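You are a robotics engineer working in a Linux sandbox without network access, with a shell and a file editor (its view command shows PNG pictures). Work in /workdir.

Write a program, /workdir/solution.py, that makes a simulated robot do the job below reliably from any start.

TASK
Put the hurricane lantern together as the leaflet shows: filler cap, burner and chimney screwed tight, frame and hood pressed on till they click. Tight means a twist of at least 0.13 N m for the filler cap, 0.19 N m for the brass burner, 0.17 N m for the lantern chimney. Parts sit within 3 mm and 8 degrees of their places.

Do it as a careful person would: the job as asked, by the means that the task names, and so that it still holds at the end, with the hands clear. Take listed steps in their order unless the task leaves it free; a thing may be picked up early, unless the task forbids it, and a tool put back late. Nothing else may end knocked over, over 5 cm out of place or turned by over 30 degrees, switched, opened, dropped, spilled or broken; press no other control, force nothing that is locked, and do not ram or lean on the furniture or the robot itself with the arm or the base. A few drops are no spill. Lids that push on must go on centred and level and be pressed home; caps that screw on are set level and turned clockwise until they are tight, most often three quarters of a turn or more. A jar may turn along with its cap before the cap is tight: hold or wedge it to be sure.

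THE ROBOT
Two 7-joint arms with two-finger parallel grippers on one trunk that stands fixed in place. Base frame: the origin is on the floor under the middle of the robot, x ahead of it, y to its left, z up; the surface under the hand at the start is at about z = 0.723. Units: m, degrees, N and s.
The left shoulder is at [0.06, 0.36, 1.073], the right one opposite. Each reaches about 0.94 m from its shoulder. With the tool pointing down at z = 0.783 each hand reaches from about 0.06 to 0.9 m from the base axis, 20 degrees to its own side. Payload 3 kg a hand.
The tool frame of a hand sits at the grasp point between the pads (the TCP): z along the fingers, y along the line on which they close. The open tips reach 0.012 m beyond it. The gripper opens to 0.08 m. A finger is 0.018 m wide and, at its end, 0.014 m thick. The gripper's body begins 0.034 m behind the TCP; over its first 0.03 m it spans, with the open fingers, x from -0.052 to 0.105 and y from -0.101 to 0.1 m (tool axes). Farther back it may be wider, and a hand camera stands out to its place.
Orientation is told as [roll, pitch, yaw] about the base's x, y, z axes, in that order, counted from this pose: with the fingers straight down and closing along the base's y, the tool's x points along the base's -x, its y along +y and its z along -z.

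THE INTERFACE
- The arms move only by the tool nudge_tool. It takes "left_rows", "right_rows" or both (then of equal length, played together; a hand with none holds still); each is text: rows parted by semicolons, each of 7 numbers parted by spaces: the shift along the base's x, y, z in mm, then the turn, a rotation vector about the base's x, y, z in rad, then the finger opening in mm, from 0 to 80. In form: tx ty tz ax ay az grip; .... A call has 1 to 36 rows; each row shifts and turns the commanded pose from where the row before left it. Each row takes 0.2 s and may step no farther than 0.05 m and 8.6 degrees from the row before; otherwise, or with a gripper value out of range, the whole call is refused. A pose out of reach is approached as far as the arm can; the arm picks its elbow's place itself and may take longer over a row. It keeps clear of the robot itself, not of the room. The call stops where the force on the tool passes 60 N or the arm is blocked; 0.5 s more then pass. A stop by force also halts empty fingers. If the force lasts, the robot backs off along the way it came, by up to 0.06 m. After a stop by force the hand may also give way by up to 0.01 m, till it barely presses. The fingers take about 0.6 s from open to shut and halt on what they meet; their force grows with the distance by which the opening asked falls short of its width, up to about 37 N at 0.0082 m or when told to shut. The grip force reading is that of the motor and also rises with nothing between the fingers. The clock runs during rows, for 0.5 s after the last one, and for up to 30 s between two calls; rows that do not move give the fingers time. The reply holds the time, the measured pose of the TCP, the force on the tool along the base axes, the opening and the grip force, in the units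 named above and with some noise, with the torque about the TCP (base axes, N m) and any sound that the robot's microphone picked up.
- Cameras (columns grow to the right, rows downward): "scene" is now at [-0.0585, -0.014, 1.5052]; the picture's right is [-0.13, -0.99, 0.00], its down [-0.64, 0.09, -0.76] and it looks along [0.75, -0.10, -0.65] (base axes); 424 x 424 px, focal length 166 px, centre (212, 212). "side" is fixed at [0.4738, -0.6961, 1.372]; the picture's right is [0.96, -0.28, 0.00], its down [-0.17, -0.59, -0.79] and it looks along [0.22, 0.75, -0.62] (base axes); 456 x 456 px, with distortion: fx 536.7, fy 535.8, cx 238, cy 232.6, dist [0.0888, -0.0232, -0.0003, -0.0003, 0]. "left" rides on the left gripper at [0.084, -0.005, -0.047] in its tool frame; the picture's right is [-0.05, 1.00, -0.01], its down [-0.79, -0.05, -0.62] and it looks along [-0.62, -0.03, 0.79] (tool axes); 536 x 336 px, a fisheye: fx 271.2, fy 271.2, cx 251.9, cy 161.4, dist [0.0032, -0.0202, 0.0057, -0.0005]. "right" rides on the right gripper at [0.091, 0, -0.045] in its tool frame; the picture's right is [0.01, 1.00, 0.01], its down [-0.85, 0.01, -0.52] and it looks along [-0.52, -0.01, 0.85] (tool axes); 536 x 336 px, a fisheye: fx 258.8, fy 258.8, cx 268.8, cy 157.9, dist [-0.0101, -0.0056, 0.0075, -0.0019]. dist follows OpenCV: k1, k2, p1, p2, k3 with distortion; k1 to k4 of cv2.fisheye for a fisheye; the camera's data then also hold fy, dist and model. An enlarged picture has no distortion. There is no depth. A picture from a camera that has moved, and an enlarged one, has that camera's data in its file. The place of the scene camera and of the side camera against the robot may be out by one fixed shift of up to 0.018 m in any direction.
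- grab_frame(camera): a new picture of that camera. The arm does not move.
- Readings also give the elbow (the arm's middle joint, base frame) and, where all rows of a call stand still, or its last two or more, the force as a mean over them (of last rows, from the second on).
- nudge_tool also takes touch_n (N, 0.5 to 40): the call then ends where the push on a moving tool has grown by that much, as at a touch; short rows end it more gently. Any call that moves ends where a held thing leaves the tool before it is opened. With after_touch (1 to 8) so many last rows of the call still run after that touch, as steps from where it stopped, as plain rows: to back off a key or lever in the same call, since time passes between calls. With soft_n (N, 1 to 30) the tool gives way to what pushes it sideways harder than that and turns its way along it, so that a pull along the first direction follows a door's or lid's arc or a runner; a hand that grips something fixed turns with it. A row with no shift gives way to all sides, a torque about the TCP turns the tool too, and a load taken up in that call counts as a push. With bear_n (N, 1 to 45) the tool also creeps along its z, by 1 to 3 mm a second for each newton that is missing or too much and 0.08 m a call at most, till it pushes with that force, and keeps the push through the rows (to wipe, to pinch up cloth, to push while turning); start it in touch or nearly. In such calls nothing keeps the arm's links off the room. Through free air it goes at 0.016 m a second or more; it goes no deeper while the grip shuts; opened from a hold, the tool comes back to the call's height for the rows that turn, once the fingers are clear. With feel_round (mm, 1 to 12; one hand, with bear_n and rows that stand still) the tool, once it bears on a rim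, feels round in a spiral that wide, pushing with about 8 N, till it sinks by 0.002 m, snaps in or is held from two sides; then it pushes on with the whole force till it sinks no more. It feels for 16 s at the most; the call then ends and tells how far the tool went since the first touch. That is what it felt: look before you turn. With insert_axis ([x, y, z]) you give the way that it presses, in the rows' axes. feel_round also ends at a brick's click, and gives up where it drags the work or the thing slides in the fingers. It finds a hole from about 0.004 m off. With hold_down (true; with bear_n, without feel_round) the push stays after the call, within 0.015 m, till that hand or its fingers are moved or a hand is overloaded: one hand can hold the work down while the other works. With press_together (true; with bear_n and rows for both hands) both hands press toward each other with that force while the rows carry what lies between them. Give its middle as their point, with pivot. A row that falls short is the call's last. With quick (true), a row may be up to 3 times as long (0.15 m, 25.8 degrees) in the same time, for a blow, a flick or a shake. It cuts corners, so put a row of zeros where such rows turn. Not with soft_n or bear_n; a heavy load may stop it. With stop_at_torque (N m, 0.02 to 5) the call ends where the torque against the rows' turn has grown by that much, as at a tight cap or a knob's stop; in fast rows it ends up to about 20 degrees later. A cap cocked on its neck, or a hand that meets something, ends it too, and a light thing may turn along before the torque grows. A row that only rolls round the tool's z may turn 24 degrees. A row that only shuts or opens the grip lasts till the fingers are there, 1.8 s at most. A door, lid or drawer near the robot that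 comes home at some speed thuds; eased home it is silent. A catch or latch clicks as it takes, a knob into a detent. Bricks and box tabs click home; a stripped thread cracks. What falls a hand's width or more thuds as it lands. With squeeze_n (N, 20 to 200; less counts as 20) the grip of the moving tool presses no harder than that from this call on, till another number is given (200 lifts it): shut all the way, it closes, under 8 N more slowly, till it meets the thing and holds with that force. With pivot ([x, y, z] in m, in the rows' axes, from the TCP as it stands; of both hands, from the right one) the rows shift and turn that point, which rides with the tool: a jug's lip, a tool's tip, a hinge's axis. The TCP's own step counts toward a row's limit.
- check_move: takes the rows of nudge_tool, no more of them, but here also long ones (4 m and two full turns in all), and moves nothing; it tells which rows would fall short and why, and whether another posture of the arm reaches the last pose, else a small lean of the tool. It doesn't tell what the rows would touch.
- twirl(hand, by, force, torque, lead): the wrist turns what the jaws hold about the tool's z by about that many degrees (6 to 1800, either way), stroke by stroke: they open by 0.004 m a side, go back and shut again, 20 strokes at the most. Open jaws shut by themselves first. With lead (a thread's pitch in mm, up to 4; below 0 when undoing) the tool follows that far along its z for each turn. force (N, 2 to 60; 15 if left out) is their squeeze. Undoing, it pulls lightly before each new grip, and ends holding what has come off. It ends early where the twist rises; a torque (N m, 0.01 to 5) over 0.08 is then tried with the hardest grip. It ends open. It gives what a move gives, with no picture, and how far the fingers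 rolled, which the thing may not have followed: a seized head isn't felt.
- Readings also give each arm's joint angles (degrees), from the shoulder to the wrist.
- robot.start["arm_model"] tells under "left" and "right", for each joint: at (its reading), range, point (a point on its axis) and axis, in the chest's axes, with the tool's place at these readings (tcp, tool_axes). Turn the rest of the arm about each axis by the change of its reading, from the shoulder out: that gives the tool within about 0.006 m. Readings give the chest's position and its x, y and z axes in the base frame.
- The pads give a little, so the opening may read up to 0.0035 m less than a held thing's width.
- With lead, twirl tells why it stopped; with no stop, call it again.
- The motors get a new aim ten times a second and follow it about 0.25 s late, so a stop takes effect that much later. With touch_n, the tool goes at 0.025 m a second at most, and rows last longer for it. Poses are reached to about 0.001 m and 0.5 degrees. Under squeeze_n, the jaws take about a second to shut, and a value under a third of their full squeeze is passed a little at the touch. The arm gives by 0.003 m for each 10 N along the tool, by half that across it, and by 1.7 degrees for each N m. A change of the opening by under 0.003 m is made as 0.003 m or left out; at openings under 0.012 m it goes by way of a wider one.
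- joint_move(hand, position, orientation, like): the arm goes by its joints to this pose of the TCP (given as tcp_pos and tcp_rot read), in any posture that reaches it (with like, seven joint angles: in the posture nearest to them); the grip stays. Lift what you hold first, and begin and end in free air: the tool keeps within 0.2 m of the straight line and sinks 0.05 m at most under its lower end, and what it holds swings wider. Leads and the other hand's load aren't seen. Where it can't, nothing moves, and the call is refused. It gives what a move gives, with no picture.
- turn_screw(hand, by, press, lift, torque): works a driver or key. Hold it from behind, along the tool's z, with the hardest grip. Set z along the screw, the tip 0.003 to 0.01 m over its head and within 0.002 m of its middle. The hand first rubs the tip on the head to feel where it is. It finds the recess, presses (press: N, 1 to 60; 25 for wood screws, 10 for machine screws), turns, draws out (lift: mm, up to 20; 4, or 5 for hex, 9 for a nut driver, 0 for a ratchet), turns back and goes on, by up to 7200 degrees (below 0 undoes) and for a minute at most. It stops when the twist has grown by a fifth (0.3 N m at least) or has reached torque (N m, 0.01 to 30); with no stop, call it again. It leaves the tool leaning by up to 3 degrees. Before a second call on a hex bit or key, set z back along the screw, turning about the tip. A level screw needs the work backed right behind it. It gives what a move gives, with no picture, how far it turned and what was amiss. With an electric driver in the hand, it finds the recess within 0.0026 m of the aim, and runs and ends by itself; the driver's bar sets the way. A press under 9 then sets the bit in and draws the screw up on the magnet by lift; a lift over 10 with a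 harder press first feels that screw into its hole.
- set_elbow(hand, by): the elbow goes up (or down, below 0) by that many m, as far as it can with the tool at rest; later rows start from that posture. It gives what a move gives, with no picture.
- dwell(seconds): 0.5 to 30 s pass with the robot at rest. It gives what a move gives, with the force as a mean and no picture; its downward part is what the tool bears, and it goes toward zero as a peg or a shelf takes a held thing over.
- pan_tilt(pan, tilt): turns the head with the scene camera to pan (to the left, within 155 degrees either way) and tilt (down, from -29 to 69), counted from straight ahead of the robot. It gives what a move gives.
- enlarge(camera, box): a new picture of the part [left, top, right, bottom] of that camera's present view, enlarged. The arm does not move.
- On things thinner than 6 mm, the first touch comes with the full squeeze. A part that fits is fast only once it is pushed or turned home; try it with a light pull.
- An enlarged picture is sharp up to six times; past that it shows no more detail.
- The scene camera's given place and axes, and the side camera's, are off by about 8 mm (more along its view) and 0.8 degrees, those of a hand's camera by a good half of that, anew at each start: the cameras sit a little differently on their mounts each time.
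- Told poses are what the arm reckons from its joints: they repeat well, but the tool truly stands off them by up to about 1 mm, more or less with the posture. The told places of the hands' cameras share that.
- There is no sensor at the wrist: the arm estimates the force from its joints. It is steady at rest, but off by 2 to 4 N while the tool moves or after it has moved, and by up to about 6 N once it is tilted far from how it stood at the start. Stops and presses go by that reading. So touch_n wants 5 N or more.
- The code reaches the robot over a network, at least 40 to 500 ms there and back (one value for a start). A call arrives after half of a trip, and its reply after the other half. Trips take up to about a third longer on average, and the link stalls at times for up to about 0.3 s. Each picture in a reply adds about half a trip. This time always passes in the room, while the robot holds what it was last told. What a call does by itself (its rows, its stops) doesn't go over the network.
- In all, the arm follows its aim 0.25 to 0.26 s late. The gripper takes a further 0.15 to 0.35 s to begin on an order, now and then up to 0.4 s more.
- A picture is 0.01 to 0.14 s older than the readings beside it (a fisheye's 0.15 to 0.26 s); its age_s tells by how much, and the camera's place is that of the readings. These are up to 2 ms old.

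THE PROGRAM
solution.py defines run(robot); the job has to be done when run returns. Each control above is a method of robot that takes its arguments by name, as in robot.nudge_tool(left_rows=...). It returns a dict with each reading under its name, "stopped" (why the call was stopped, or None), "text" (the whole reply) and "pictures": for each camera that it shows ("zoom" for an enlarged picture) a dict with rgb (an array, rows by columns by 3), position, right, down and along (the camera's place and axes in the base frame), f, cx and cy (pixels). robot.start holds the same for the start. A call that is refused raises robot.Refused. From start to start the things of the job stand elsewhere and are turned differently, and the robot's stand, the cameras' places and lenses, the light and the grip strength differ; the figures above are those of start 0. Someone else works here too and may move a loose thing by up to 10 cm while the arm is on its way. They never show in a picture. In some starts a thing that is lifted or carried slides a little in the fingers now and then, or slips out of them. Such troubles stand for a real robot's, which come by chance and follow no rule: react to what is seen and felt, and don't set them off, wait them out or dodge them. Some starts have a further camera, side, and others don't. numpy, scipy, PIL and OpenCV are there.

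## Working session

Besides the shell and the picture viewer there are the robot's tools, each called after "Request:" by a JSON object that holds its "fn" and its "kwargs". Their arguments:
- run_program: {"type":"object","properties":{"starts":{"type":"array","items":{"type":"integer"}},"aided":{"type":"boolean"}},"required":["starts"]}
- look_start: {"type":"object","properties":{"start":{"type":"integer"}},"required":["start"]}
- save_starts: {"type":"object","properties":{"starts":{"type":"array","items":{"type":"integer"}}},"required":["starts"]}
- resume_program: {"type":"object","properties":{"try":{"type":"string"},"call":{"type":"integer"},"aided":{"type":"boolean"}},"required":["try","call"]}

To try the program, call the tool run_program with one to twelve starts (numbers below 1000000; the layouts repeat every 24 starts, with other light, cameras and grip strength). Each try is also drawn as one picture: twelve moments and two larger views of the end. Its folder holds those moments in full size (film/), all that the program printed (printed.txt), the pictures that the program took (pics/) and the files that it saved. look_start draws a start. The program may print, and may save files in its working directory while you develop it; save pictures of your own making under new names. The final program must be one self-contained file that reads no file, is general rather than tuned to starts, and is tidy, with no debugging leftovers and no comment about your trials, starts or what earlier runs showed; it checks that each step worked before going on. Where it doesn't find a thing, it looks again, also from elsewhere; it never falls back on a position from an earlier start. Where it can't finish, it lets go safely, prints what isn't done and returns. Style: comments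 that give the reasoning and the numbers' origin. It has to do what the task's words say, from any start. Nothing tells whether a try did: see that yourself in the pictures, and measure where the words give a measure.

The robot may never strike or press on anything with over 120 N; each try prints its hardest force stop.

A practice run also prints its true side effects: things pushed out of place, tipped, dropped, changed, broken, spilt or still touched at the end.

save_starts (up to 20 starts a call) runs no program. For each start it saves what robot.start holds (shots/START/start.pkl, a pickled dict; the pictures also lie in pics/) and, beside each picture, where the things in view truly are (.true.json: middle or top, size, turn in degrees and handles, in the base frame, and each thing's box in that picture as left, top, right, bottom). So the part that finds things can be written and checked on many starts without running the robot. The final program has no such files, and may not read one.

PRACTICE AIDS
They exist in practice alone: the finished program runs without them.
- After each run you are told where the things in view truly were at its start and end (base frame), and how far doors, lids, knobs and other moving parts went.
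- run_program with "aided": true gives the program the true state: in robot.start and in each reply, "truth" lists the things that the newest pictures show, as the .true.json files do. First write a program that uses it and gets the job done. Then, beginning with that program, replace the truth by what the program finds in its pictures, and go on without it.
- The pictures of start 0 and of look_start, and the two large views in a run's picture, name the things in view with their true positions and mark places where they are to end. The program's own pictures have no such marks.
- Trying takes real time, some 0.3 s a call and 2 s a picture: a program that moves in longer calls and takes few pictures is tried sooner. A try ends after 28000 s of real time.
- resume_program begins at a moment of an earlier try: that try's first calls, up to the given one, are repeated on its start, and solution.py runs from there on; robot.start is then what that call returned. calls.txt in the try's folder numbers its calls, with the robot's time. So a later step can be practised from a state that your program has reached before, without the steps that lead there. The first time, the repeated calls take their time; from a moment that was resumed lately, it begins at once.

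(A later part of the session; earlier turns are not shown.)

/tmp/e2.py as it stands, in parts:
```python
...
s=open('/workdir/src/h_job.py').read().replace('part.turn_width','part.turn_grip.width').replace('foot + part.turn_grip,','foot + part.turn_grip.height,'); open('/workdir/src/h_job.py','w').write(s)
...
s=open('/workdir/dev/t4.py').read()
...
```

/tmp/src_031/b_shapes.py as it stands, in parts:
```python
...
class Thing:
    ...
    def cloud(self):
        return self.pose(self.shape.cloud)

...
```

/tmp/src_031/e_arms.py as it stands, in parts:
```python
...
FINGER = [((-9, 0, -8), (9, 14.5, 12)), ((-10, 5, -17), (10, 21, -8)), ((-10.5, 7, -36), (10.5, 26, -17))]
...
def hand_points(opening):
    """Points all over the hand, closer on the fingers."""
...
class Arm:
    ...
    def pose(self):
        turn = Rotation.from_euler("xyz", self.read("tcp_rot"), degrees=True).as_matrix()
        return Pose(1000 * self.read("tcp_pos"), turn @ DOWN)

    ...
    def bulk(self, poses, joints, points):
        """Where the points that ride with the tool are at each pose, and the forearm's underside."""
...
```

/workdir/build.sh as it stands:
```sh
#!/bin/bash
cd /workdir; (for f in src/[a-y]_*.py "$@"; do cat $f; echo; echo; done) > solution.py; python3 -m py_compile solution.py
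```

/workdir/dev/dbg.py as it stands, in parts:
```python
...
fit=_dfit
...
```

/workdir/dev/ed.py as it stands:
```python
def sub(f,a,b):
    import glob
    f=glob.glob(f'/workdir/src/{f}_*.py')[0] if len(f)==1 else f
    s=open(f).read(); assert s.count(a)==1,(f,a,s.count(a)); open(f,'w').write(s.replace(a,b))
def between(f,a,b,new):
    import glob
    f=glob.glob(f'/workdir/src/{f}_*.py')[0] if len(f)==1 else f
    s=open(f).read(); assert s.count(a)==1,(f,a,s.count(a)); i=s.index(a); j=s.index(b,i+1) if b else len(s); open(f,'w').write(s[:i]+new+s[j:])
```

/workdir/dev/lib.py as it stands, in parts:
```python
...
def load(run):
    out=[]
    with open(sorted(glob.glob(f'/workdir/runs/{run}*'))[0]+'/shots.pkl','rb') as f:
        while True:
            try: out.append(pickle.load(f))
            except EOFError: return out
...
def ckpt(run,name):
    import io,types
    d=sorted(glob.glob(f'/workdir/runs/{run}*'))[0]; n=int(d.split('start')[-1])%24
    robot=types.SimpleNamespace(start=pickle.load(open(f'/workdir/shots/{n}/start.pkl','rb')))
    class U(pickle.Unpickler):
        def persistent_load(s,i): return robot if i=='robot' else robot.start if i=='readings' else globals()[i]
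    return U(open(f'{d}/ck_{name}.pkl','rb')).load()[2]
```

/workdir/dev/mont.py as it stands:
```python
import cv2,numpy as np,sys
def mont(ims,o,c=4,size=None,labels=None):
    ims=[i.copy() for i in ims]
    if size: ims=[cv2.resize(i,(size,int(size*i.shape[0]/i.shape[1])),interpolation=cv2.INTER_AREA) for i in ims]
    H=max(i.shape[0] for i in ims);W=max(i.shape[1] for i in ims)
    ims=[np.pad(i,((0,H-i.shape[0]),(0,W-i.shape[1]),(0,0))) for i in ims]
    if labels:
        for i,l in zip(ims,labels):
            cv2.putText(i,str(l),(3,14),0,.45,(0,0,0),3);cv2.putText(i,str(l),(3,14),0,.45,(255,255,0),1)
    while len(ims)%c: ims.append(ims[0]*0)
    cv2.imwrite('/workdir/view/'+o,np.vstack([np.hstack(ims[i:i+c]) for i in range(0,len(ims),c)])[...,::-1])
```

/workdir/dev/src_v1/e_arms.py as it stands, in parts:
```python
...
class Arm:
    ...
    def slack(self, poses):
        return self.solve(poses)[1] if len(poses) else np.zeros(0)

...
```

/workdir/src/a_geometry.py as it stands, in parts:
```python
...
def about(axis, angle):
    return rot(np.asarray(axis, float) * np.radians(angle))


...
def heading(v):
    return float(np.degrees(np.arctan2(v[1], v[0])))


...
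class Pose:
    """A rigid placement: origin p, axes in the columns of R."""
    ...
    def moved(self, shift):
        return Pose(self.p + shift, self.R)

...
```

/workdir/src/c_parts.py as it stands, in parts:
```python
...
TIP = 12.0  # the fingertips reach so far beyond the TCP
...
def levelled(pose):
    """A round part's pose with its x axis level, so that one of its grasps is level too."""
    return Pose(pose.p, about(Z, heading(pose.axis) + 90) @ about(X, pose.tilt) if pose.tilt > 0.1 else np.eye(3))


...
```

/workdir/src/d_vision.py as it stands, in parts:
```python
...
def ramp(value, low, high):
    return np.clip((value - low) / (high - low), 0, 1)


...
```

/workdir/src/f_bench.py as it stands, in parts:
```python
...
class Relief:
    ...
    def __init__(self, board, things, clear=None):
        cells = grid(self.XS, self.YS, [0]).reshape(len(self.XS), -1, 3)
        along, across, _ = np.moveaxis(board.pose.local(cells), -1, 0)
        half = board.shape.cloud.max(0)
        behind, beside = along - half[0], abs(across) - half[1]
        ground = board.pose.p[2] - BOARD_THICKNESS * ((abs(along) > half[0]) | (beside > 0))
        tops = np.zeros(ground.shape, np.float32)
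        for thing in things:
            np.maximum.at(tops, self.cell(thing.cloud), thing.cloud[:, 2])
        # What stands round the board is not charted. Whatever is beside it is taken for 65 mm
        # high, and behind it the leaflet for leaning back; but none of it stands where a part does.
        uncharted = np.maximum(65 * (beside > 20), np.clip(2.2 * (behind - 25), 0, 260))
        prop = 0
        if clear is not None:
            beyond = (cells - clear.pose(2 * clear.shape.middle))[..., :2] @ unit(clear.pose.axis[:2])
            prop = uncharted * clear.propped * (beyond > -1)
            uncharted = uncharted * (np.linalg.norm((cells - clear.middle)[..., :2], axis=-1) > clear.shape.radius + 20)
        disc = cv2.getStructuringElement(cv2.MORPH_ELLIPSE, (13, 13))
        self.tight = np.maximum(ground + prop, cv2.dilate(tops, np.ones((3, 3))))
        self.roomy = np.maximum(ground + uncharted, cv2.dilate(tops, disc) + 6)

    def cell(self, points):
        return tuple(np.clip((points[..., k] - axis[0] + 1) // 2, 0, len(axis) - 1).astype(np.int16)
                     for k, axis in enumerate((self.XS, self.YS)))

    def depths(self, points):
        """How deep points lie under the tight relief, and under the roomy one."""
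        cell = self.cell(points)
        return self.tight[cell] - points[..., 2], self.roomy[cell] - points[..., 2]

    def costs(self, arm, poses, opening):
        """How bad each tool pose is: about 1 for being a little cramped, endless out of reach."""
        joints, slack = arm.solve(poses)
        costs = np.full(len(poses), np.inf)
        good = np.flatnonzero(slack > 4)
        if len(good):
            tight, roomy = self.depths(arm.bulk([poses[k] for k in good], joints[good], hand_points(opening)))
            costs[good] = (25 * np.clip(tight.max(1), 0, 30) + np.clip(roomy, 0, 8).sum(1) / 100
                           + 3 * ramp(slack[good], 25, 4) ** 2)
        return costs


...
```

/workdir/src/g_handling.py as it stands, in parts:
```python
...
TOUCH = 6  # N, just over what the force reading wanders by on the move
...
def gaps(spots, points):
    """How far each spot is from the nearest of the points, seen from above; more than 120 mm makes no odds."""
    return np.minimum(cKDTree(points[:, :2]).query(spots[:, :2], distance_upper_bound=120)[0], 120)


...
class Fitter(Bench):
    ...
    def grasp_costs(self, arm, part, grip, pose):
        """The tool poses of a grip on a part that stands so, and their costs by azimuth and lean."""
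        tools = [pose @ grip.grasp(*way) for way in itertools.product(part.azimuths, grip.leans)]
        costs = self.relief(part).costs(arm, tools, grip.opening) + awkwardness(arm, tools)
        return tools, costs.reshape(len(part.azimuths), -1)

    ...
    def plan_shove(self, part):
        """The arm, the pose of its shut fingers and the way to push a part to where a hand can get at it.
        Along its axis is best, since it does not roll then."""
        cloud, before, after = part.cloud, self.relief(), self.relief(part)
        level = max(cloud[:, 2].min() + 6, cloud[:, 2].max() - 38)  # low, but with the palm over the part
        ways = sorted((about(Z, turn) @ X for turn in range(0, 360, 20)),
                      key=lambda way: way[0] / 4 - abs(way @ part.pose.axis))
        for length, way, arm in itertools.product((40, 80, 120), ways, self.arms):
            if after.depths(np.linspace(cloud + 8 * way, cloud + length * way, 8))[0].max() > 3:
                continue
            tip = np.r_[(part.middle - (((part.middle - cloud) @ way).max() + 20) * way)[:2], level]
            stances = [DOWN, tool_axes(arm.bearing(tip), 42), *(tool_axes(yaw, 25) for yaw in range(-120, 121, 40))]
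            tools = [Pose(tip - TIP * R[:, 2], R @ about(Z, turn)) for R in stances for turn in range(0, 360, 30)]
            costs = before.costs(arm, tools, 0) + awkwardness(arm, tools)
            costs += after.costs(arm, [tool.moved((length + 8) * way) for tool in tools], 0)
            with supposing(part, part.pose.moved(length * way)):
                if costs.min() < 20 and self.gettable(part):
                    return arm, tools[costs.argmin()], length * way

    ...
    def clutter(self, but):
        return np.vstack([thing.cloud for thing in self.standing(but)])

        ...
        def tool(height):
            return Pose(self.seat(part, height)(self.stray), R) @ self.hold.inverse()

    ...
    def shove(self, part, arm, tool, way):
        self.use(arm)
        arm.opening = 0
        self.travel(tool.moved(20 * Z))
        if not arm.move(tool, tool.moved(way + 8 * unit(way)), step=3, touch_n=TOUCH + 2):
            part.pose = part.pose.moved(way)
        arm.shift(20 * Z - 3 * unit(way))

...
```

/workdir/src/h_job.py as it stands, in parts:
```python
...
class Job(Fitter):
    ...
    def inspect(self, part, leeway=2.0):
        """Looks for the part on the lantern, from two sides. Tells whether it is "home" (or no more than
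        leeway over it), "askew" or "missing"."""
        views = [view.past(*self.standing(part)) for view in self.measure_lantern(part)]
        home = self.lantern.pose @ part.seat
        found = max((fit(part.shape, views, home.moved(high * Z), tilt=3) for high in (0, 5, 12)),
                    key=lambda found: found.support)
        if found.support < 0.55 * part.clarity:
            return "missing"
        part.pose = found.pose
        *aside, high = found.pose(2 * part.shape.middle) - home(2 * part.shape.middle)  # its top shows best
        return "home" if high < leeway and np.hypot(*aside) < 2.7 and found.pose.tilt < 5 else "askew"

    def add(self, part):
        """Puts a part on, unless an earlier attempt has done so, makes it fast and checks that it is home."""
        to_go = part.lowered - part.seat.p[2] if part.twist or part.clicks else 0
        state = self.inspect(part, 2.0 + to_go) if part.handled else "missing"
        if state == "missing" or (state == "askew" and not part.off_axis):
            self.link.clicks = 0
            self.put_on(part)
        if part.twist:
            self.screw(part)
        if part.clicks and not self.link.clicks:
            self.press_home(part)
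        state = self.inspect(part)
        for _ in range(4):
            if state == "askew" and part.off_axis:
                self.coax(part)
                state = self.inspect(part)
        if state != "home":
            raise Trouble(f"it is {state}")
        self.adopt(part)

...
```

```bash
cd /workdir/dev && python3 - <<'E'
from ed import *
between('h','''        home = self.lantern.pose @ part.seat
        found = max(''','''    def add(''','''        home, top = self.lantern.pose @ part.seat, 2 * part.shape.middle  # its top shows best
        found = max((fit(part.shape, views, home.moved(high * Z), tilt=3) for high in (0, 5, 12)),
                    key=lambda found: found.support)
        *aside, high = found.pose(top) - home(top)
        if found.support < 0.55 * part.clarity or high < -3:  # what lies that deep is the part under it
            return "missing"
        part.pose = found.pose
        return "home" if high < leeway and np.hypot(*aside) < 2.7 and found.pose.tilt < 5 else "askew"

''')
sub('g','''        level = max(cloud[:, 2].min() + 6, cloud[:, 2].max() - 38)  # low, but with the palm over the part
''','''        level = max(cloud[:, 2].min() + 2.5, cloud[:, 2].max() - 40)  # low, but with the palm over the part
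''')
sub('g','''            tools = [Pose(tip - TIP * R[:, 2], R @ about(Z, turn)) for R in stances for turn in range(0, 360, 30)]
''','''            tools = [Pose(tip - TIP * R[:, 2], R @ about(Z, turn)) for R in stances for turn in range(0, 360, 30)]
            tools = [tool.moved(abs(tool.R[2, :2]) @ FINGER[0][1][:2] * Z) for tool in tools]  # by its low corner
''')
sub('g','step=3, touch_n=TOUCH + 2):','step=3, touch_n=2 * TOUCH):')
sub('f','''        self.roomy = np.maximum(ground + uncharted, cv2.dilate(tops, disc) + 6)
''','''        self.doubtful = ground + uncharted
        self.roomy = np.maximum(self.doubtful, cv2.dilate(tops, disc) + 6)
''')
between('f','''            tight, roomy = self.depths(arm.bulk([poses[k]''','''        return costs''','''            bulk = arm.bulk([poses[k] for k in good], joints[good], hand_points(opening))
            tight, roomy = self.depths(bulk)
            doubtful = self.doubtful[self.cell(bulk)] - bulk[..., 2]
            costs[good] = (25 * np.clip(tight.max(1), 0, 30) + np.clip(roomy, 0, 8).sum(1) / 100
                           + 10 * ramp(doubtful.max(1), 0, 30) + 3 * ramp(slack[good], 25, 4) ** 2)
''')
E
cat > t14.py <<'E'
# t14.py RUN CKPT : plan for the last located pose of that part
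from lib import *
j=ckpt(sys.argv[1],sys.argv[2]); p=j.loose[0]
d=sorted(glob.glob(f'/workdir/runs/{sys.argv[1]}*'))[0]; L=[]
with open(d+'/fits.pkl','rb') as f:
    while True:
        try: F=pickle.load(f)
        except EOFError: break
        if F['who']=='locate' and F['name']==p.name: L.append(F)
F=max((F for F in L if F['call']==L[-1]['call']),key=lambda F:F['sup']); p.pose=Pose(*F['pose'])
if p.shape.is_round: p.pose=levelled(p.pose)
print(p.name,p.middle,'axis',p.pose.axis,'lantern',j.lantern.pose.p,heading(j.lantern.pose.R[:,0]),'gap',gaps(p.cloud,j.clutter(p)).min())
for g in p.usable_grips: print('grip',g.width,[j.grasp_costs(a,p,g,p.pose)[1].min().round() for a in j.arms])
t=time.time(); s=j.plan_shove(p); print('shove',s and (s[0].name,s[1].p,s[1].axis,s[2]),time.time()-t)
E
python3 t14.py 035_start26 chimney; python3 t14.py 035_start44 frame;  python3 t14.py 035_start26 wick
```

```text
chimney [666.08  39.9  754.57] axis [ 0.95  0.33 -0.  ] lantern [710.3  -41.36 730.76] -94.11034597516394 gap 5.193577269236039
grip 48.7725779020045 [np.float64(396.0), np.float64(216.0)]
grip 48.7725779020045 [np.float64(556.0), np.float64(762.0)]
shove ('left', array([706.46,  44.29, 757.08]), array([-0.21, -0.37, -0.91]), array([-80.,   0.,   0.])) 3.8150241374969482
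frame [838.06  58.48 747.49] axis [-0.46 -0.87  0.19] lantern [737.84  66.93 726.28] -85.47055800924564 gap 0.043587176265405696
grip 9.39597102028934 [np.float64(inf), np.float64(inf)]
grip 36.184484141965335 [np.float64(inf), np.float64(654.0)]
shove None 1.2088191509246826
wick [876.98 185.9  735.39] axis [-0.53 -0.85  0.08] lantern [709.32 -44.21 730.27] -93.75683573841665 gap 37.78967286561692
grip 13.396759595400377 [np.float64(106.0), np.float64(inf)]
grip 7.745001641090843 [np.float64(155.0), np.float64(inf)]
grip 54.00568711895777 [np.float64(507.0), np.float64(inf)]
grip 13.396759595400377 [np.float64(132.0), np.float64(inf)]
grip 13.396759595400377 [np.float64(120.0), np.float64(inf)]
grip 13.396759595400377 [np.float64(166.0), np.float64(inf)]
shove ('left', array([906.  , 187.5 , 746.99]), array([ 0.66, -0.13, -0.74]), array([-40.,   0.,   0.])) 5.551154613494873
```

```bash
cd /workdir/dev && (python3 t4.py $(seq 24 35) > /tmp/a1.txt & python3 t4.py $(seq 36 47) > /tmp/a2.txt; wait); cat /tmp/a1.txt /tmp/a2.txt | sed 's/ [0-9]*s//g' | cut -c1-230
```

```text
24pot [741. -31.] d [785, 756] gap 28 | plate l g0 l0 c0.8+0.0
25pot [741.   4.] d [768, 772] gap 18 | plate l g0 l0 c0.8+0.0
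26pot [689.  -7.] d [728, 721] gap 29 | plate l g0 l0 c0.7+0.0
27pot [729.  66.] d [731, 793] gap 23 | plate l g0 l0 c0.9+0.0 | frame r g0 l-72 c3.7+1.9
28pot [694.   5.] d [727, 732] gap 20 | wick l g0 l-45 c7.9+0.3 | plate l g0 l0 c0.5+0.0
29pot [753.  94.] d [742, 829] gap 20 | plate l g0 l0 c0.6+0.0
30pot [749.  73.] d [746, 814] gap 21 | plate l g0 l0 c0.8+0.0
31pot [719. 141.] d [694, 828] gap 25 | plate l g0 l0 c0.8+0.0
32pot [694.  80.] d [694, 772] gap 43 | plate l g0 l0 c0.7+0.0
33pot [689.  62.] d [696, 757] gap 15 | plate l g0 l0 c0.5+0.0
34pot [716.  54.] d [724, 776] gap 39 | plate l g0 l0 c0.6+0.0 | frame r g0 l-72 c11.9+2.0
35pot [725. 166.] d [692, 848] gap 22 | plate l g0 l0 c0.4+0.0 | frame r g0 l60 c12.5+0.0
36pot [728. 167.] d [696, 852] gap 24 | plate l g0 l0 c0.2+0.0
37pot [762. 169.] d [728, 879] gap 27 | wick l g1 l55 c29.8+142.1 | plate l g0 l0 c0.8+0.0
38pot [760.  82.] d [753, 828] gap 23 | plate l g0 l0 c0.5+0.0 | frame r g0 l-72 c4.6+2.2
39pot [747. 102.] d [735, 828] gap 20 | plate l g0 l0 c0.7+0.0
40pot [717.  92.] d [710, 797] gap 27 | plate l g0 l0 c0.6+0.0
41pot [741. 160.] d [710, 857] gap 20 | plate l g0 l0 c0.8+0.0 | frame r g0 l72 c0.3+2.9
42pot [702.  71.] d [704, 773] gap 26 | plate l g0 l0 c0.8+0.0
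43pot [711. 240.] d [662, 885] gap 24 | plate l g0 l0 c0.8+0.0
44pot [738.  70.] d [737, 803] gap 30 | plate l g0 l0 c0.7+0.0
45pot [742.  57.] d [746, 799] gap 17 | plate l g0 l0 c0.3+0.0
46pot [682. 159.] d [654, 811] gap 23 | plate l g0 l0 c1.3+0.0
47pot [730. 156.] d [700, 846] gap 26 | plate l g0 l0 c0.8+0.0
```

```bash
cd /workdir && ./build.sh dev/dbg.py && cp -r src /tmp/src_036 && df -h /workdir | tail -1 && du -sh runs && cat dev/brief.sh dev/res.sh dev/tot.py
```

```text
/dev/vda        252G   11G   71G  13% /
8.6G	runs
#!/bin/bash
for d in /workdir/runs/$1*; do b=$(basename $d); echo "== $b $(/workdir/dev/sum.sh $b | sed -e 's/ off \[[^]]*\] tilt [0-2]\.[0-9]//g; s/ home//; s/#[0-9]* press[_home]*\[heard: snap[^]]*\]/snap/; s/END.*//; s/ found\[\]//g' | grep -v "^\w* #[0-9]*: [lr]-\?[0-9]*v\?\( snap\)\?\([.T]*TT\)\? *$" | grep . | cut -c1-${2:-420})"; done
#!/bin/bash
# res.sh RUN NAME : append checkpoint to solution.py
cd /workdir; d=$(ls -d runs/$1* | head -1)
python3 -c "
import base64,zlib
print('RESUME=%r'%base64.b85encode(zlib.compress(open('$d/ck_$2.pkl','rb').read())))" >> solution.py
echo $d; grep "CHECKPOINT $2 " $d/log.txt; wc -c solution.py
# total true turn of each thread: tot.py RUN...
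from lib import *
for d in sys.argv[1:]:
    run=d.rstrip('/').split('/')[-1]; S=load(run); o=[run]
    sc=float(re.search(r'<< calibrate .*\] (\S+)',open(f'../runs/{run}/log.txt').read())[1]); o.append('%.3f'%sc)
    for part in('cap','burner','chimney'):
        A=[s['truth'] for s in S if s['part']==part and s['truth'][part]]
        k=[i for i,s in enumerate([s for s in S if s['part']==part and s['truth'][part]]) if s['tag'].startswith('lower')]
        if not k: continue
        A=A[k[-1]:]; rel=[t['tank']['yaw']-t[part]['yaw'] for t in A]; z=[1000*(t[part]['foot_top_z'][0]-t['tank']['foot_top_z'][0]) for t in A]
        B=S[-1]['truth']; h=lambda t:1000*np.mean([*t['foot_top_z'],t['centre'][2]])
        o.append('| %s %4.0f z %.1f>%.1f mid %.1f'%(part,wrap(np.diff(rel)).sum(),z[min(1,len(z)-1)]/sc,z[-1]/sc,(h(A[-1][part])-h(A[-1]['tank']))/sc))
    print(*o)
```

Request:
{"fn": "run_program", "kwargs": {"starts": [72,74,76,77,78,81,82,83,85,92], "aided": true}}

```text
start 72: the program ran to its end; ended at 1382 s after 640 calls; force stops 0; side effects: none; picture: runs/036_start72/film.png
truly, at the start (base frame, m): lantern tank middle [0.787, -0.013, 0.752], turned 20.0 degrees; wick holder middle [0.911, 0.139, 0.755], turned -23.0 degrees; burner cone middle [0.774, 0.088, 0.753], turned -47.0 degrees; globe plate middle [0.838, 0.209, 0.745], turned 110.0 degrees; glass globe middle [0.828, -0.172, 0.765], turned -132.0 degrees; wire guard middle [0.811, -0.286, 0.752], turned -138.0 degrees; filler cap middle [0.613, 0.128, 0.73], turned -158.0 degrees; brass burner middle [0.699, 0.157, 0.744], turned 106.0 degrees; lantern frame middle [0.657, -0.25, 0.748], turned -167.0 degrees; lantern chimney middle [0.668, -0.115, 0.745], turned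 -79.0 degrees; lantern hood middle [0.538, -0.065, 0.737], turned 80.0 degrees; teal pile middle [0.806, 0.44, 0.773], turned -94.0 degrees; grey felt board middle [0.77, -0.047, 0.745], turned -95.0 degrees; folded baby t-shirt middle [0.812, 0.438, 0.753], turned -93.0 degrees; folded baby t-shirt middle [0.808, 0.44, 0.733], turned -95.0 degrees
truly, at the end (base frame, m): lantern tank middle [0.733, -0.037, 0.752], turned -85.0 degrees; wick holder middle [0.733, -0.037, 0.781], turned -49.0 degrees; burner cone middle [0.734, -0.037, 0.785], turned -70.0 degrees; globe plate middle [0.734, -0.036, 0.789], turned 67.0 degrees; glass globe middle [0.734, -0.036, 0.823], turned -113.0 degrees; wire guard middle [0.734, -0.036, 0.811], turned -116.0 degrees; filler cap middle [0.693, -0.04, 0.768], turned -127.0 degrees; brass burner middle [0.733, -0.037, 0.776], turned -127.0 degrees; lantern frame middle [0.733, -0.037, 0.818], turned 95.0 degrees; lantern chimney middle [0.733, -0.037, 0.883], turned -43.0 degrees; lantern hood middle [0.733, -0.037, 0.906], turned 69.0 degrees; yellow baby t-shirt middle [0.747, -0.502, 0.759], its own corners (two of the hem, then the upper outer ends) [[0.711, -0.519, 0.733], [0.701, -0.454, 0.728], [0.71, -0.439, 0.728], [0.808, -0.556, 0.728]], the middle of its top edge [0.738, -0.465, 0.76], 21% lying open; pink washing basket middle [0.741, -0.496, 0.752], turned -94.0 degrees; teal pile middle [0.806, 0.44, 0.773], turned -94.0 degrees; folded baby t-shirt middle [0.812, 0.438, 0.753], turned -93.0 degrees
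The lantern is together.
calls 640 1982s

start 74: the program ran to its end; ended at 1465 s after 785 calls; force stops 0; side effects: none; picture: runs/036_start74/film.png
truly, at the start (base frame, m): lantern tank middle [0.779, -0.033, 0.755], turned -110.0 degrees; wick holder middle [0.908, 0.241, 0.758], turned 54.0 degrees; burner cone middle [0.644, -0.147, 0.756], turned 4.0 degrees; globe plate middle [0.835, 0.27, 0.747], turned -9.0 degrees; glass globe middle [0.838, -0.178, 0.768], turned 140.0 degrees; wire guard middle [0.827, -0.293, 0.755], turned -90.0 degrees; filler cap middle [0.766, 0.165, 0.738], turned -120.0 degrees; brass burner middle [0.652, 0.209, 0.746], turned -114.0 degrees; lantern frame middle [0.689, -0.231, 0.75], turned 27.0 degrees; lantern chimney middle [0.733, 0.303, 0.747], turned 0.0 degrees; lantern hood middle [0.605, 0.077, 0.742], turned 138.0 degrees; yellow baby t-shirt middle [0.779, -0.483, 0.76], its own corners (two of the hem, then the upper outer ends) [[0.745, -0.501, 0.734], [0.732, -0.437, 0.729], [0.741, -0.421, 0.728], [0.842, -0.536, 0.728]], the middle of its top edge [0.77, -0.446, 0.761], 21% lying open; pink washing basket middle [0.774, -0.477, 0.756], turned -93.0 degrees; grey felt board middle [0.771, -0.007, 0.747], turned -93.0 degrees
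truly, at the end (base frame, m): lantern tank middle [0.715, -0.05, 0.755], turned -100.0 degrees; wick holder middle [0.714, -0.05, 0.786], turned 31.0 degrees; burner cone middle [0.715, -0.05, 0.789], turned 9.0 degrees; globe plate middle [0.715, -0.051, 0.794], turned -69.0 degrees; glass globe middle [0.715, -0.05, 0.831], turned 142.0 degrees; wire guard middle [0.715, -0.051, 0.818], turned -94.0 degrees; filler cap middle [0.672, -0.043, 0.772], turned 61.0 degrees; brass burner middle [0.715, -0.05, 0.78], turned -79.0 degrees; lantern frame middle [0.715, -0.05, 0.825], turned 80.0 degrees; lantern chimney middle [0.715, -0.05, 0.895], turned 33.0 degrees; lantern hood middle [0.715, -0.05, 0.919], turned 115.0 degrees; yellow baby t-shirt middle [0.779, -0.483, 0.76], its own corners (two of the hem, then the upper outer ends) [[0.745, -0.501, 0.734], [0.732, -0.437, 0.729], [0.741, -0.421, 0.728], [0.842, -0.536, 0.728]], the middle of its top edge [0.77, -0.446, 0.761], 21% lying open; pink washing basket middle [0.774, -0.477, 0.756], turned -93.0 degrees; teal pile middle [0.816, 0.46, 0.773], turned -93.0 degrees
The lantern is together.
calls 785 2590s

start 76: the program ran to its end; ended at 1175 s after 606 calls; force stops 0; side effects: none; picture: runs/036_start76/film.png
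truly, at the start (base frame, m): lantern tank middle [0.791, 0.069, 0.75], turned -88.0 degrees; wick holder middle [0.644, 0.401, 0.746], turned -16.0 degrees; burner cone middle [0.759, -0.075, 0.751], turned 28.0 degrees; globe plate middle [0.793, 0.331, 0.742], turned -31.0 degrees; glass globe middle [0.845, -0.079, 0.763], turned -144.0 degrees; wire guard middle [0.853, -0.215, 0.75], turned 12.0 degrees; filler cap middle [0.677, 0.098, 0.734], turned 137.0 degrees; brass burner middle [0.607, 0.256, 0.74], turned 130.0 degrees; lantern frame middle [0.677, -0.189, 0.744], turned 159.0 degrees; lantern chimney middle [0.845, 0.231, 0.743], turned -173.0 degrees; lantern hood middle [0.583, 0.139, 0.734], turned -12.0 degrees; yellow baby t-shirt middle [0.823, -0.408, 0.756], its own corners (two of the hem, then the upper outer ends) [[0.791, -0.43, 0.731], [0.772, -0.367, 0.726], [0.778, -0.351, 0.725], [0.892, -0.453, 0.725]], the middle of its top edge [0.809, -0.373, 0.758], 21% lying open; pink washing basket middle [0.817, -0.403, 0.75], turned -86.0 degrees; grey felt board middle [0.763, 0.064, 0.742], turned -86.0 degrees; teal pile middle [0.755, 0.534, 0.77], turned -86.0 degrees; folded baby t-shirt middle [0.762, 0.532, 0.75], turned -86.0 degrees
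truly, at the end (base frame, m): lantern tank middle [0.678, 0.183, 0.75], turned -79.0 degrees; wick holder middle [0.677, 0.183, 0.779], turned 41.0 degrees; burner cone middle [0.679, 0.184, 0.783], turned 40.0 degrees; globe plate middle [0.678, 0.184, 0.787], turned -50.0 degrees; glass globe middle [0.678, 0.184, 0.822], turned -117.0 degrees; wire guard middle [0.678, 0.184, 0.81], turned 69.0 degrees; filler cap middle [0.638, 0.175, 0.766], turned -62.0 degrees; brass burner middle [0.678, 0.183, 0.774], turned -79.0 degrees; lantern frame middle [0.678, 0.183, 0.817], turned 102.0 degrees; lantern chimney middle [0.678, 0.183, 0.883], turned -72.0 degrees; lantern hood middle [0.678, 0.183, 0.905], turned -91.0 degrees; teal pile middle [0.755, 0.534, 0.77], turned -86.0 degrees; folded baby t-shirt middle [0.762, 0.532, 0.75], turned -86.0 degrees; folded baby t-shirt middle [0.758, 0.534, 0.73], turned -87.0 degrees
The lantern is together.
calls 606 1785s

start 77: the program ran to its end; ended at 1068 s after 556 calls; force stops 0; side effects: none; picture: runs/036_start77/film.png
truly, at the start (base frame, m): lantern tank middle [0.766, 0.124, 0.755], turned -115.0 degrees; wick holder middle [0.671, 0.381, 0.758], turned 117.0 degrees; burner cone middle [0.652, 0.075, 0.756], turned 10.0 degrees; globe plate middle [0.77, 0.381, 0.748], turned 18.0 degrees; glass globe middle [0.807, -0.072, 0.768], turned 116.0 degrees; wire guard middle [0.888, -0.169, 0.754], turned 178.0 degrees; filler cap middle [0.696, 0.253, 0.74], turned -109.0 degrees; brass burner middle [0.549, 0.182, 0.741], turned -53.0 degrees; lantern frame middle [0.659, -0.064, 0.751], turned 168.0 degrees; lantern chimney middle [0.81, 0.208, 0.748], turned -77.0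 degrees; lantern hood middle [0.542, 0.026, 0.74], turned -73.0 degrees; grey felt board middle [0.732, 0.119, 0.748], turned -88.0 degrees; yellow baby t-shirt middle [0.779, -0.355, 0.762], its own corners (two of the hem, then the upper outer ends) [[0.746, -0.376, 0.737], [0.729, -0.313, 0.731], [0.735, -0.296, 0.731], [0.846, -0.403, 0.731]], the middle of its top edge [0.766, -0.319, 0.764], 21% lying open; pink washing basket middle [0.773, -0.35, 0.755], turned -88.0 degrees; teal pile middle [0.739, 0.588, 0.776], turned -88.0 degrees; folded baby t-shirt middle [0.746, 0.586, 0.756], turned -87.0 degrees
truly, at the end (base frame, m): lantern tank middle [0.652, 0.18, 0.755], turned -84.0 degrees; wick holder middle [0.652, 0.18, 0.784], turned 64.0 degrees; burner cone middle [0.653, 0.18, 0.788], turned 31.0 degrees; globe plate middle [0.652, 0.18, 0.792], turned -7.0 degrees; glass globe middle [0.652, 0.18, 0.826], turned 135.0 degrees; wire guard middle [0.653, 0.18, 0.814], turned -169.0 degrees; filler cap middle [0.612, 0.176, 0.771], turned -66.0 degrees; brass burner middle [0.652, 0.18, 0.779], turned -43.0 degrees; lantern frame middle [0.652, 0.18, 0.821], turned 96.0 degrees; lantern chimney middle [0.652, 0.18, 0.886], turned 87.0 degrees; lantern hood middle [0.652, 0.18, 0.909], turned -67.0 degrees; teal pile middle [0.739, 0.588, 0.776], turned -88.0 degrees; yellow baby t-shirt middle [0.779, -0.355, 0.762], its own corners (two of the hem, then the upper outer ends) [[0.746, -0.376, 0.737], [0.729, -0.313, 0.731], [0.735, -0.296, 0.731], [0.846, -0.403, 0.731]], the middle of its top edge [0.766, -0.319, 0.764], 21% lying open; folded baby t-shirt middle [0.746, 0.586, 0.756], turned -87.0 degrees; pink washing basket middle [0.773, -0.35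, 0.755], turned -88.0 degrees; folded baby t-shirt middle [0.741, 0.588, 0.736], turned -89.0 degrees
The lantern is together.
calls 556 1621s

start 78: the program ran to its end; ended at 1941 s after 849 calls; force stops 0; side effects: none; picture: runs/036_start78/film.png
truly, at the start (base frame, m): lantern tank middle [0.787, 0.105, 0.749], turned 2.0 degrees; wick holder middle [0.81, 0.228, 0.752], turned -45.0 degrees; burner cone middle [0.667, 0.009, 0.75], turned 69.0 degrees; globe plate middle [0.83, 0.319, 0.742], turned 170.0 degrees; glass globe middle [0.794, -0.07, 0.762], turned -44.0 degrees; wire guard middle [0.844, -0.225, 0.75], turned 150.0 degrees; filler cap middle [0.604, -0.141, 0.727], turned 145.0 degrees; brass burner middle [0.602, 0.236, 0.735], turned -21.0 degrees; lantern frame middle [0.717, -0.137, 0.784], turned -49.0 degrees; lantern chimney middle [0.904, 0.253, 0.742], turned -83.0 degrees; lantern hood middle [0.67, 0.156, 0.74], turned -79.0 degrees; yellow baby t-shirt middle [0.813, -0.432, 0.756], its own corners (two of the hem, then the upper outer ends) [[0.78, -0.453, 0.73], [0.764, -0.389, 0.725], [0.771, -0.373, 0.724], [0.879, -0.481, 0.724]], the middle of its top edge [0.801, -0.396, 0.757], 21% lying open; pink washing basket middle [0.808, -0.427, 0.749], turned -89.0 degrees
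truly, at the end (base frame, m): lantern tank middle [0.756, 0.069, 0.749], turned -75.0 degrees; wick holder middle [0.755, 0.068, 0.778], turned -60.0 degrees; burner cone middle [0.755, 0.069, 0.782], turned 52.0 degrees; globe plate middle [0.756, 0.068, 0.787], turned 153.0 degrees; glass globe middle [0.756, 0.069, 0.821], turned -26.0 degrees; wire guard middle [0.755, 0.068, 0.809], turned -159.0 degrees; filler cap middle [0.717, 0.058, 0.765], turned 7.0 degrees; brass burner middle [0.756, 0.069, 0.773], turned -53.0 degrees; lantern frame middle [0.756, 0.069, 0.816], turned -75.0 degrees; lantern chimney middle [0.756, 0.069, 0.882], turned 82.0 degrees; lantern hood middle [0.756, 0.069, 0.904], turned -93.0 degrees; teal pile middle [0.789, 0.511, 0.77], turned -89.0 degrees; folded baby t-shirt middle [0.796, 0.51, 0.749], turned -88.0 degrees; yellow baby t-shirt middle [0.813, -0.432, 0.756], its own corners (two of the hem, then the upper outer ends) [[0.78, -0.453, 0.73], [0.764, -0.389, 0.725], [0.771, -0.373, 0.724], [0.879, -0.481, 0.724]], the middle of its top edge [0.801, -0.396, 0.757], 21% lying open
globe: the fingers met something on the way down to it
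frame: it is nowhere to be seen
frame: it is nowhere to be seen
frame: it is not in the fingers as it should be
frame: it is not where it was seen
The lantern is together.
calls 849 2821s

start 81: the program ran to its end; ended at 1220 s after 625 calls; force stops 0; side effects: none; picture: runs/036_start81/film.png
truly, at the start (base frame, m): lantern tank middle [0.785, -0.01, 0.746], turned -84.0 degrees; wick holder middle [0.765, 0.099, 0.749], turned 95.0 degrees; burner cone middle [0.872, 0.13, 0.747], turned 174.0 degrees; globe plate middle [0.829, 0.255, 0.739], turned 72.0 degrees; glass globe middle [0.809, -0.172, 0.759], turned 102.0 degrees; wire guard middle [0.783, -0.29, 0.747], turned 82.0 degrees; filler cap middle [0.637, -0.006, 0.73], turned 124.0 degrees; brass burner middle [0.568, -0.038, 0.732], turned -61.0 degrees; lantern frame middle [0.597, -0.234, 0.739], turned -127.0 degrees; lantern chimney middle [0.633, -0.086, 0.739], turned -57.0 degrees; lantern hood middle [0.566, 0.14, 0.731], turned -24.0 degrees; teal pile middle [0.81, 0.453, 0.767], turned -96.0 degrees; folded baby t-shirt middle [0.817, 0.451, 0.747], turned -95.0 degrees; folded baby t-shirt middle [0.813, 0.453, 0.727], turned -97.0 degrees
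truly, at the end (base frame, m): lantern tank middle [0.715, 0.051, 0.746], turned -88.0 degrees; wick holder middle [0.715, 0.051, 0.775], turned 70.0 degrees; burner cone middle [0.714, 0.051, 0.779], turned 145.0 degrees; globe plate middle [0.714, 0.051, 0.783], turned 31.0 degrees; glass globe middle [0.714, 0.051, 0.817], turned 122.0 degrees; wire guard middle [0.714, 0.051, 0.805], turned 99.0 degrees; filler cap middle [0.675, 0.049, 0.762], turned 140.0 degrees; brass burner middle [0.715, 0.051, 0.77], turned 77.0 degrees; lantern frame middle [0.715, 0.051, 0.812], turned 92.0 degrees; lantern chimney middle [0.715, 0.051, 0.877], turned -22.0 degrees; lantern hood middle [0.715, 0.051, 0.899], turned -22.0 degrees; yellow baby t-shirt middle [0.72, -0.486, 0.753], its own corners (two of the hem, then the upper outer ends) [[0.685, -0.502, 0.728], [0.676, -0.437, 0.722], [0.685, -0.422, 0.722], [0.78, -0.543, 0.722]], the middle of its top edge [0.713, -0.449, 0.755], 21% lying open; pink washing basket middle [0.715, -0.48, 0.745], turned -96.0 degrees; teal pile middle [0.81, 0.453, 0.767], turned -96.0 degrees
The lantern is together.
calls 625 2219s

start 82: the program ran to its end; ended at 1463 s after 670 calls; force stops 0; side effects: none; picture: runs/036_start82/film.png
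truly, at the start (base frame, m): lantern tank middle [0.8, -0.063, 0.757], turned 83.0 degrees; wick holder middle [0.911, 0.175, 0.753], turned -96.0 degrees; burner cone middle [0.746, 0.217, 0.758], turned 18.0 degrees; globe plate middle [0.813, 0.178, 0.749], turned -113.0 degrees; glass globe middle [0.816, -0.188, 0.769], turned -177.0 degrees; wire guard middle [0.793, -0.327, 0.757], turned 61.0 degrees; filler cap middle [0.694, -0.087, 0.741], turned -143.0 degrees; brass burner middle [0.58, -0.069, 0.742], turned 99.0 degrees; lantern frame middle [0.665, -0.348, 0.753], turned -58.0 degrees; lantern chimney middle [0.686, -0.159, 0.75], turned 21.0 degrees; lantern hood middle [0.59, 0.05, 0.741], turned -163.0 degrees; grey felt board middle [0.757, -0.08, 0.749], turned -92.0 degrees; teal pile middle [0.797, 0.387, 0.778], turned -92.0 degrees; folded baby t-shirt middle [0.804, 0.385, 0.757], turned -92.0 degrees; yellow baby t-shirt middle [0.769, -0.556, 0.764], its own corners (two of the hem, then the upper outer ends) [[0.734, -0.575, 0.738], [0.721, -0.511, 0.733], [0.73, -0.495, 0.732], [0.832, -0.609, 0.732]], the middle of its top edge [0.759, -0.52, 0.765], 21% lying open; folded baby t-shirt middle [0.8, 0.387, 0.737], turned -93.0 degrees
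truly, at the end (base frame, m): lantern tank middle [0.713, 0.047, 0.757], turned -74.0 degrees; wick holder middle [0.713, 0.046, 0.786], turned -110.0 degrees; burner cone middle [0.713, 0.047, 0.789], turned 46.0 degrees; globe plate middle [0.713, 0.047, 0.794], turned -153.0 degrees; glass globe middle [0.713, 0.046, 0.828], turned -163.0 degrees; wire guard middle [0.713, 0.047, 0.815], turned 93.0 degrees; filler cap middle [0.675, 0.035, 0.773], turned -177.0 degrees; brass burner middle [0.713, 0.047, 0.78], turned 105.0 degrees; lantern frame middle [0.713, 0.047, 0.822], turned 106.0 degrees; lantern chimney middle [0.713, 0.047, 0.887], turned 127.0 degrees; lantern hood middle [0.713, 0.047, 0.91], turned -176.0 degrees; teal pile middle [0.797, 0.387, 0.778], turned -92.0 degrees; yellow baby t-shirt middle [0.769, -0.556, 0.764], its own corners (two of the hem, then the upper outer ends) [[0.734, -0.575, 0.738], [0.721, -0.511, 0.733], [0.73, -0.495, 0.732], [0.832, -0.609, 0.732]], the middle of its top edge [0.759, -0.52, 0.765], 21% lying open; pink washing basket middle [0.763, -0.551, 0.756], turned -92.0 degrees; folded baby t-shirt middle [0.804, 0.385, 0.757], turned -92.0 degrees; folded baby t-shirt middle [0.8, 0.387, 0.737], turned -93.0 degrees
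The lantern is together.
calls 670 2217s

start 83: the program ran to its end; ended at 1178 s after 612 calls; force stops 0; side effects: none; picture: runs/036_start83/film.png
truly, at the start (base frame, m): lantern tank middle [0.812, 0.167, 0.745], turned -115.0 degrees; wick holder middle [0.563, 0.438, 0.742], turned 54.0 degrees; burner cone middle [0.707, 0.353, 0.746], turned -19.0 degrees; globe plate middle [0.761, 0.449, 0.738], turned -10.0 degrees; glass globe middle [0.644, 0.083, 0.758], turned -93.0 degrees; wire guard middle [0.84, -0.066, 0.746], turned 158.0 degrees; filler cap middle [0.561, 0.376, 0.723], turned 139.0 degrees; brass burner middle [0.551, 0.099, 0.731], turned -169.0 degrees; lantern frame middle [0.687, -0.105, 0.741], turned 71.0 degrees; lantern chimney middle [0.667, 0.018, 0.738], turned 80.0 degrees; lantern hood middle [0.625, 0.261, 0.736], turned -148.0 degrees; grey felt board middle [0.728, 0.187, 0.738], turned -87.0 degrees
truly, at the end (base frame, m): lantern tank middle [0.725, 0.169, 0.745], turned -81.0 degrees; wick holder middle [0.726, 0.17, 0.774], turned 3.0 degrees; burner cone middle [0.726, 0.17, 0.778], turned -54.0 degrees; globe plate middle [0.726, 0.17, 0.782], turned -47.0 degrees; glass globe middle [0.726, 0.17, 0.816], turned -85.0 degrees; wire guard middle [0.726, 0.17, 0.804], turned 174.0 degrees; filler cap middle [0.686, 0.163, 0.761], turned 114.0 degrees; brass burner middle [0.725, 0.169, 0.769], turned -41.0 degrees; lantern frame middle [0.725, 0.169, 0.811], turned 99.0 degrees; lantern chimney middle [0.725, 0.169, 0.876], turned -59.0 degrees; lantern hood middle [0.725, 0.169, 0.898], turned -155.0 degrees; teal pile middle [0.726, 0.656, 0.766], turned -87.0 degrees; yellow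 baby t-shirt middle [0.782, -0.286, 0.752], its own corners (two of the hem, then the upper outer ends) [[0.75, -0.308, 0.727], [0.731, -0.245, 0.721], [0.738, -0.228, 0.721], [0.85, -0.333, 0.721]], the middle of its top edge [0.769, -0.251, 0.753], 21% lying open
frame: stopped in row 4 (right hand): the held thing left the tool; the commanded pose is now the measured one
The lantern is together.
calls 612 1849s

start 85: the program ran to its end; ended at 1246 s after 654 calls; force stops 0; side effects: none; picture: runs/036_start85/film.png
truly, at the start (base frame, m): lantern tank middle [0.836, 0.153, 0.749], turned 177.0 degrees; wick holder middle [0.766, 0.45, 0.74], turned 164.0 degrees; burner cone middle [0.595, 0.369, 0.75], turned 157.0 degrees; globe plate middle [0.784, 0.36, 0.742], turned -96.0 degrees; glass globe middle [0.888, -0.061, 0.763], turned -84.0 degrees; wire guard middle [0.84, -0.207, 0.75], turned -45.0 degrees; filler cap middle [0.62, 0.214, 0.733], turned -63.0 degrees; brass burner middle [0.682, 0.246, 0.741], turned -48.0 degrees; lantern frame middle [0.722, -0.159, 0.747], turned 90.0 degrees; lantern chimney middle [0.662, -0.018, 0.742], turned 5.0 degrees; lantern hood middle [0.664, 0.109, 0.74], turned -140.0 degrees; teal pile middle [0.737, 0.548, 0.768], turned -84.0 degrees; folded baby t-shirt middle [0.744, 0.547, 0.748], turned -83.0 degrees; yellow baby t-shirt middle [0.845, -0.39, 0.755], its own corners (two of the hem, then the upper outer ends) [[0.813, -0.413, 0.729], [0.791, -0.351, 0.724], [0.797, -0.335, 0.723], [0.915, -0.432, 0.724]], the middle of its top edge [0.829, -0.355, 0.756], 21% lying open; folded baby t-shirt middle [0.739, 0.548, 0.728], turned -85.0 degrees
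truly, at the end (base frame, m): lantern tank middle [0.756, 0.173, 0.749], turned -73.0 degrees; wick holder middle [0.757, 0.174, 0.78], turned -3.0 degrees; burner cone middle [0.756, 0.173, 0.784], turned 144.0 degrees; globe plate middle [0.756, 0.174, 0.789], turned -107.0 degrees; glass globe middle [0.757, 0.173, 0.825], turned -50.0 degrees; wire guard middle [0.756, 0.174, 0.812], turned -18.0 degrees; filler cap middle [0.716, 0.161, 0.766], turned -75.0 degrees; brass burner middle [0.756, 0.173, 0.775], turned -43.0 degrees; lantern frame middle [0.756, 0.173, 0.819], turned 107.0 degrees; lantern chimney middle [0.756, 0.173, 0.888], turned 170.0 degrees; lantern hood middle [0.756, 0.173, 0.912], turned 147.0 degrees; teal pile middle [0.737, 0.55, 0.768], turned -83.0 degrees; folded baby t-shirt middle [0.744, 0.548, 0.748], turned -83.0 degrees; folded baby t-shirt middle [0.739, 0.549, 0.728], turned -84.0 degrees
burner: it has been moved
The lantern is together.
calls 654 2677s

start 92: the program ran to its end; ended at 1526 s after 655 calls; force stops 0; side effects: none; picture: runs/036_start92/film.png
truly, at the start (base frame, m): lantern tank middle [0.784, 0.091, 0.75], turned -172.0 degrees; wick holder middle [0.843, 0.235, 0.753], turned -144.0 degrees; burner cone middle [0.7, 0.179, 0.751], turned -173.0 degrees; globe plate middle [0.766, 0.33, 0.743], turned 48.0 degrees; glass globe middle [0.73, -0.104, 0.763], turned -10.0 degrees; wire guard middle [0.861, -0.177, 0.751], turned 148.0 degrees; filler cap middle [0.681, 0.287, 0.734], turned -130.0 degrees; brass burner middle [0.592, 0.222, 0.742], turned 95.0 degrees; lantern frame middle [0.672, -0.21, 0.745], turned -180.0 degrees; lantern chimney middle [0.648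, 0.0, 0.743], turned -35.0 degrees; lantern hood middle [0.55, 0.032, 0.735], turned 105.0 degrees; grey felt board middle [0.744, 0.06, 0.743], turned -84.0 degrees; teal pile middle [0.721, 0.528, 0.77], turned -84.0 degrees; folded baby t-shirt middle [0.728, 0.527, 0.75], turned -84.0 degrees; folded baby t-shirt middle [0.723, 0.529, 0.73], turned -85.0 degrees
truly, at the end (base frame, m): lantern tank middle [0.738, 0.059, 0.75], turned -88.0 degrees; wick holder middle [0.738, 0.059, 0.78], turned -169.0 degrees; burner cone middle [0.738, 0.059, 0.784], turned -145.0 degrees; globe plate middle [0.739, 0.058, 0.788], turned 20.0 degrees; glass globe middle [0.737, 0.059, 0.823], turned -10.0 degrees; wire guard middle [0.738, 0.059, 0.811], turned 138.0 degrees; filler cap middle [0.697, 0.057, 0.767], turned -57.0 degrees; brass burner middle [0.738, 0.059, 0.775], turned 79.0 degrees; lantern frame middle [0.738, 0.059, 0.817], turned 92.0 degrees; lantern chimney middle [0.738, 0.059, 0.884], turned 172.0 degrees; lantern hood middle [0.738, 0.059, 0.907], turned 108.0 degrees; teal pile middle [0.721, 0.528, 0.77], turned -84.0 degrees; folded baby t-shirt middle [0.728, 0.527, 0.75], turned -84.0 degrees; folded baby t-shirt middle [0.723, 0.529, 0.73], turned -85.0 degrees; yellow baby t-shirt middle [0.821, -0.41, 0.756], its own corners (two of the hem, then the upper outer ends) [[0.79, -0.433, 0.731], [0.768, -0.371, 0.726], [0.774, -0.355, 0.725], [0.891, -0.453, 0.725]], the middle of its top edge [0.806, -0.375, 0.758], 21% lying open
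cone: it has been moved
The lantern is together.
calls 655 2155s
```

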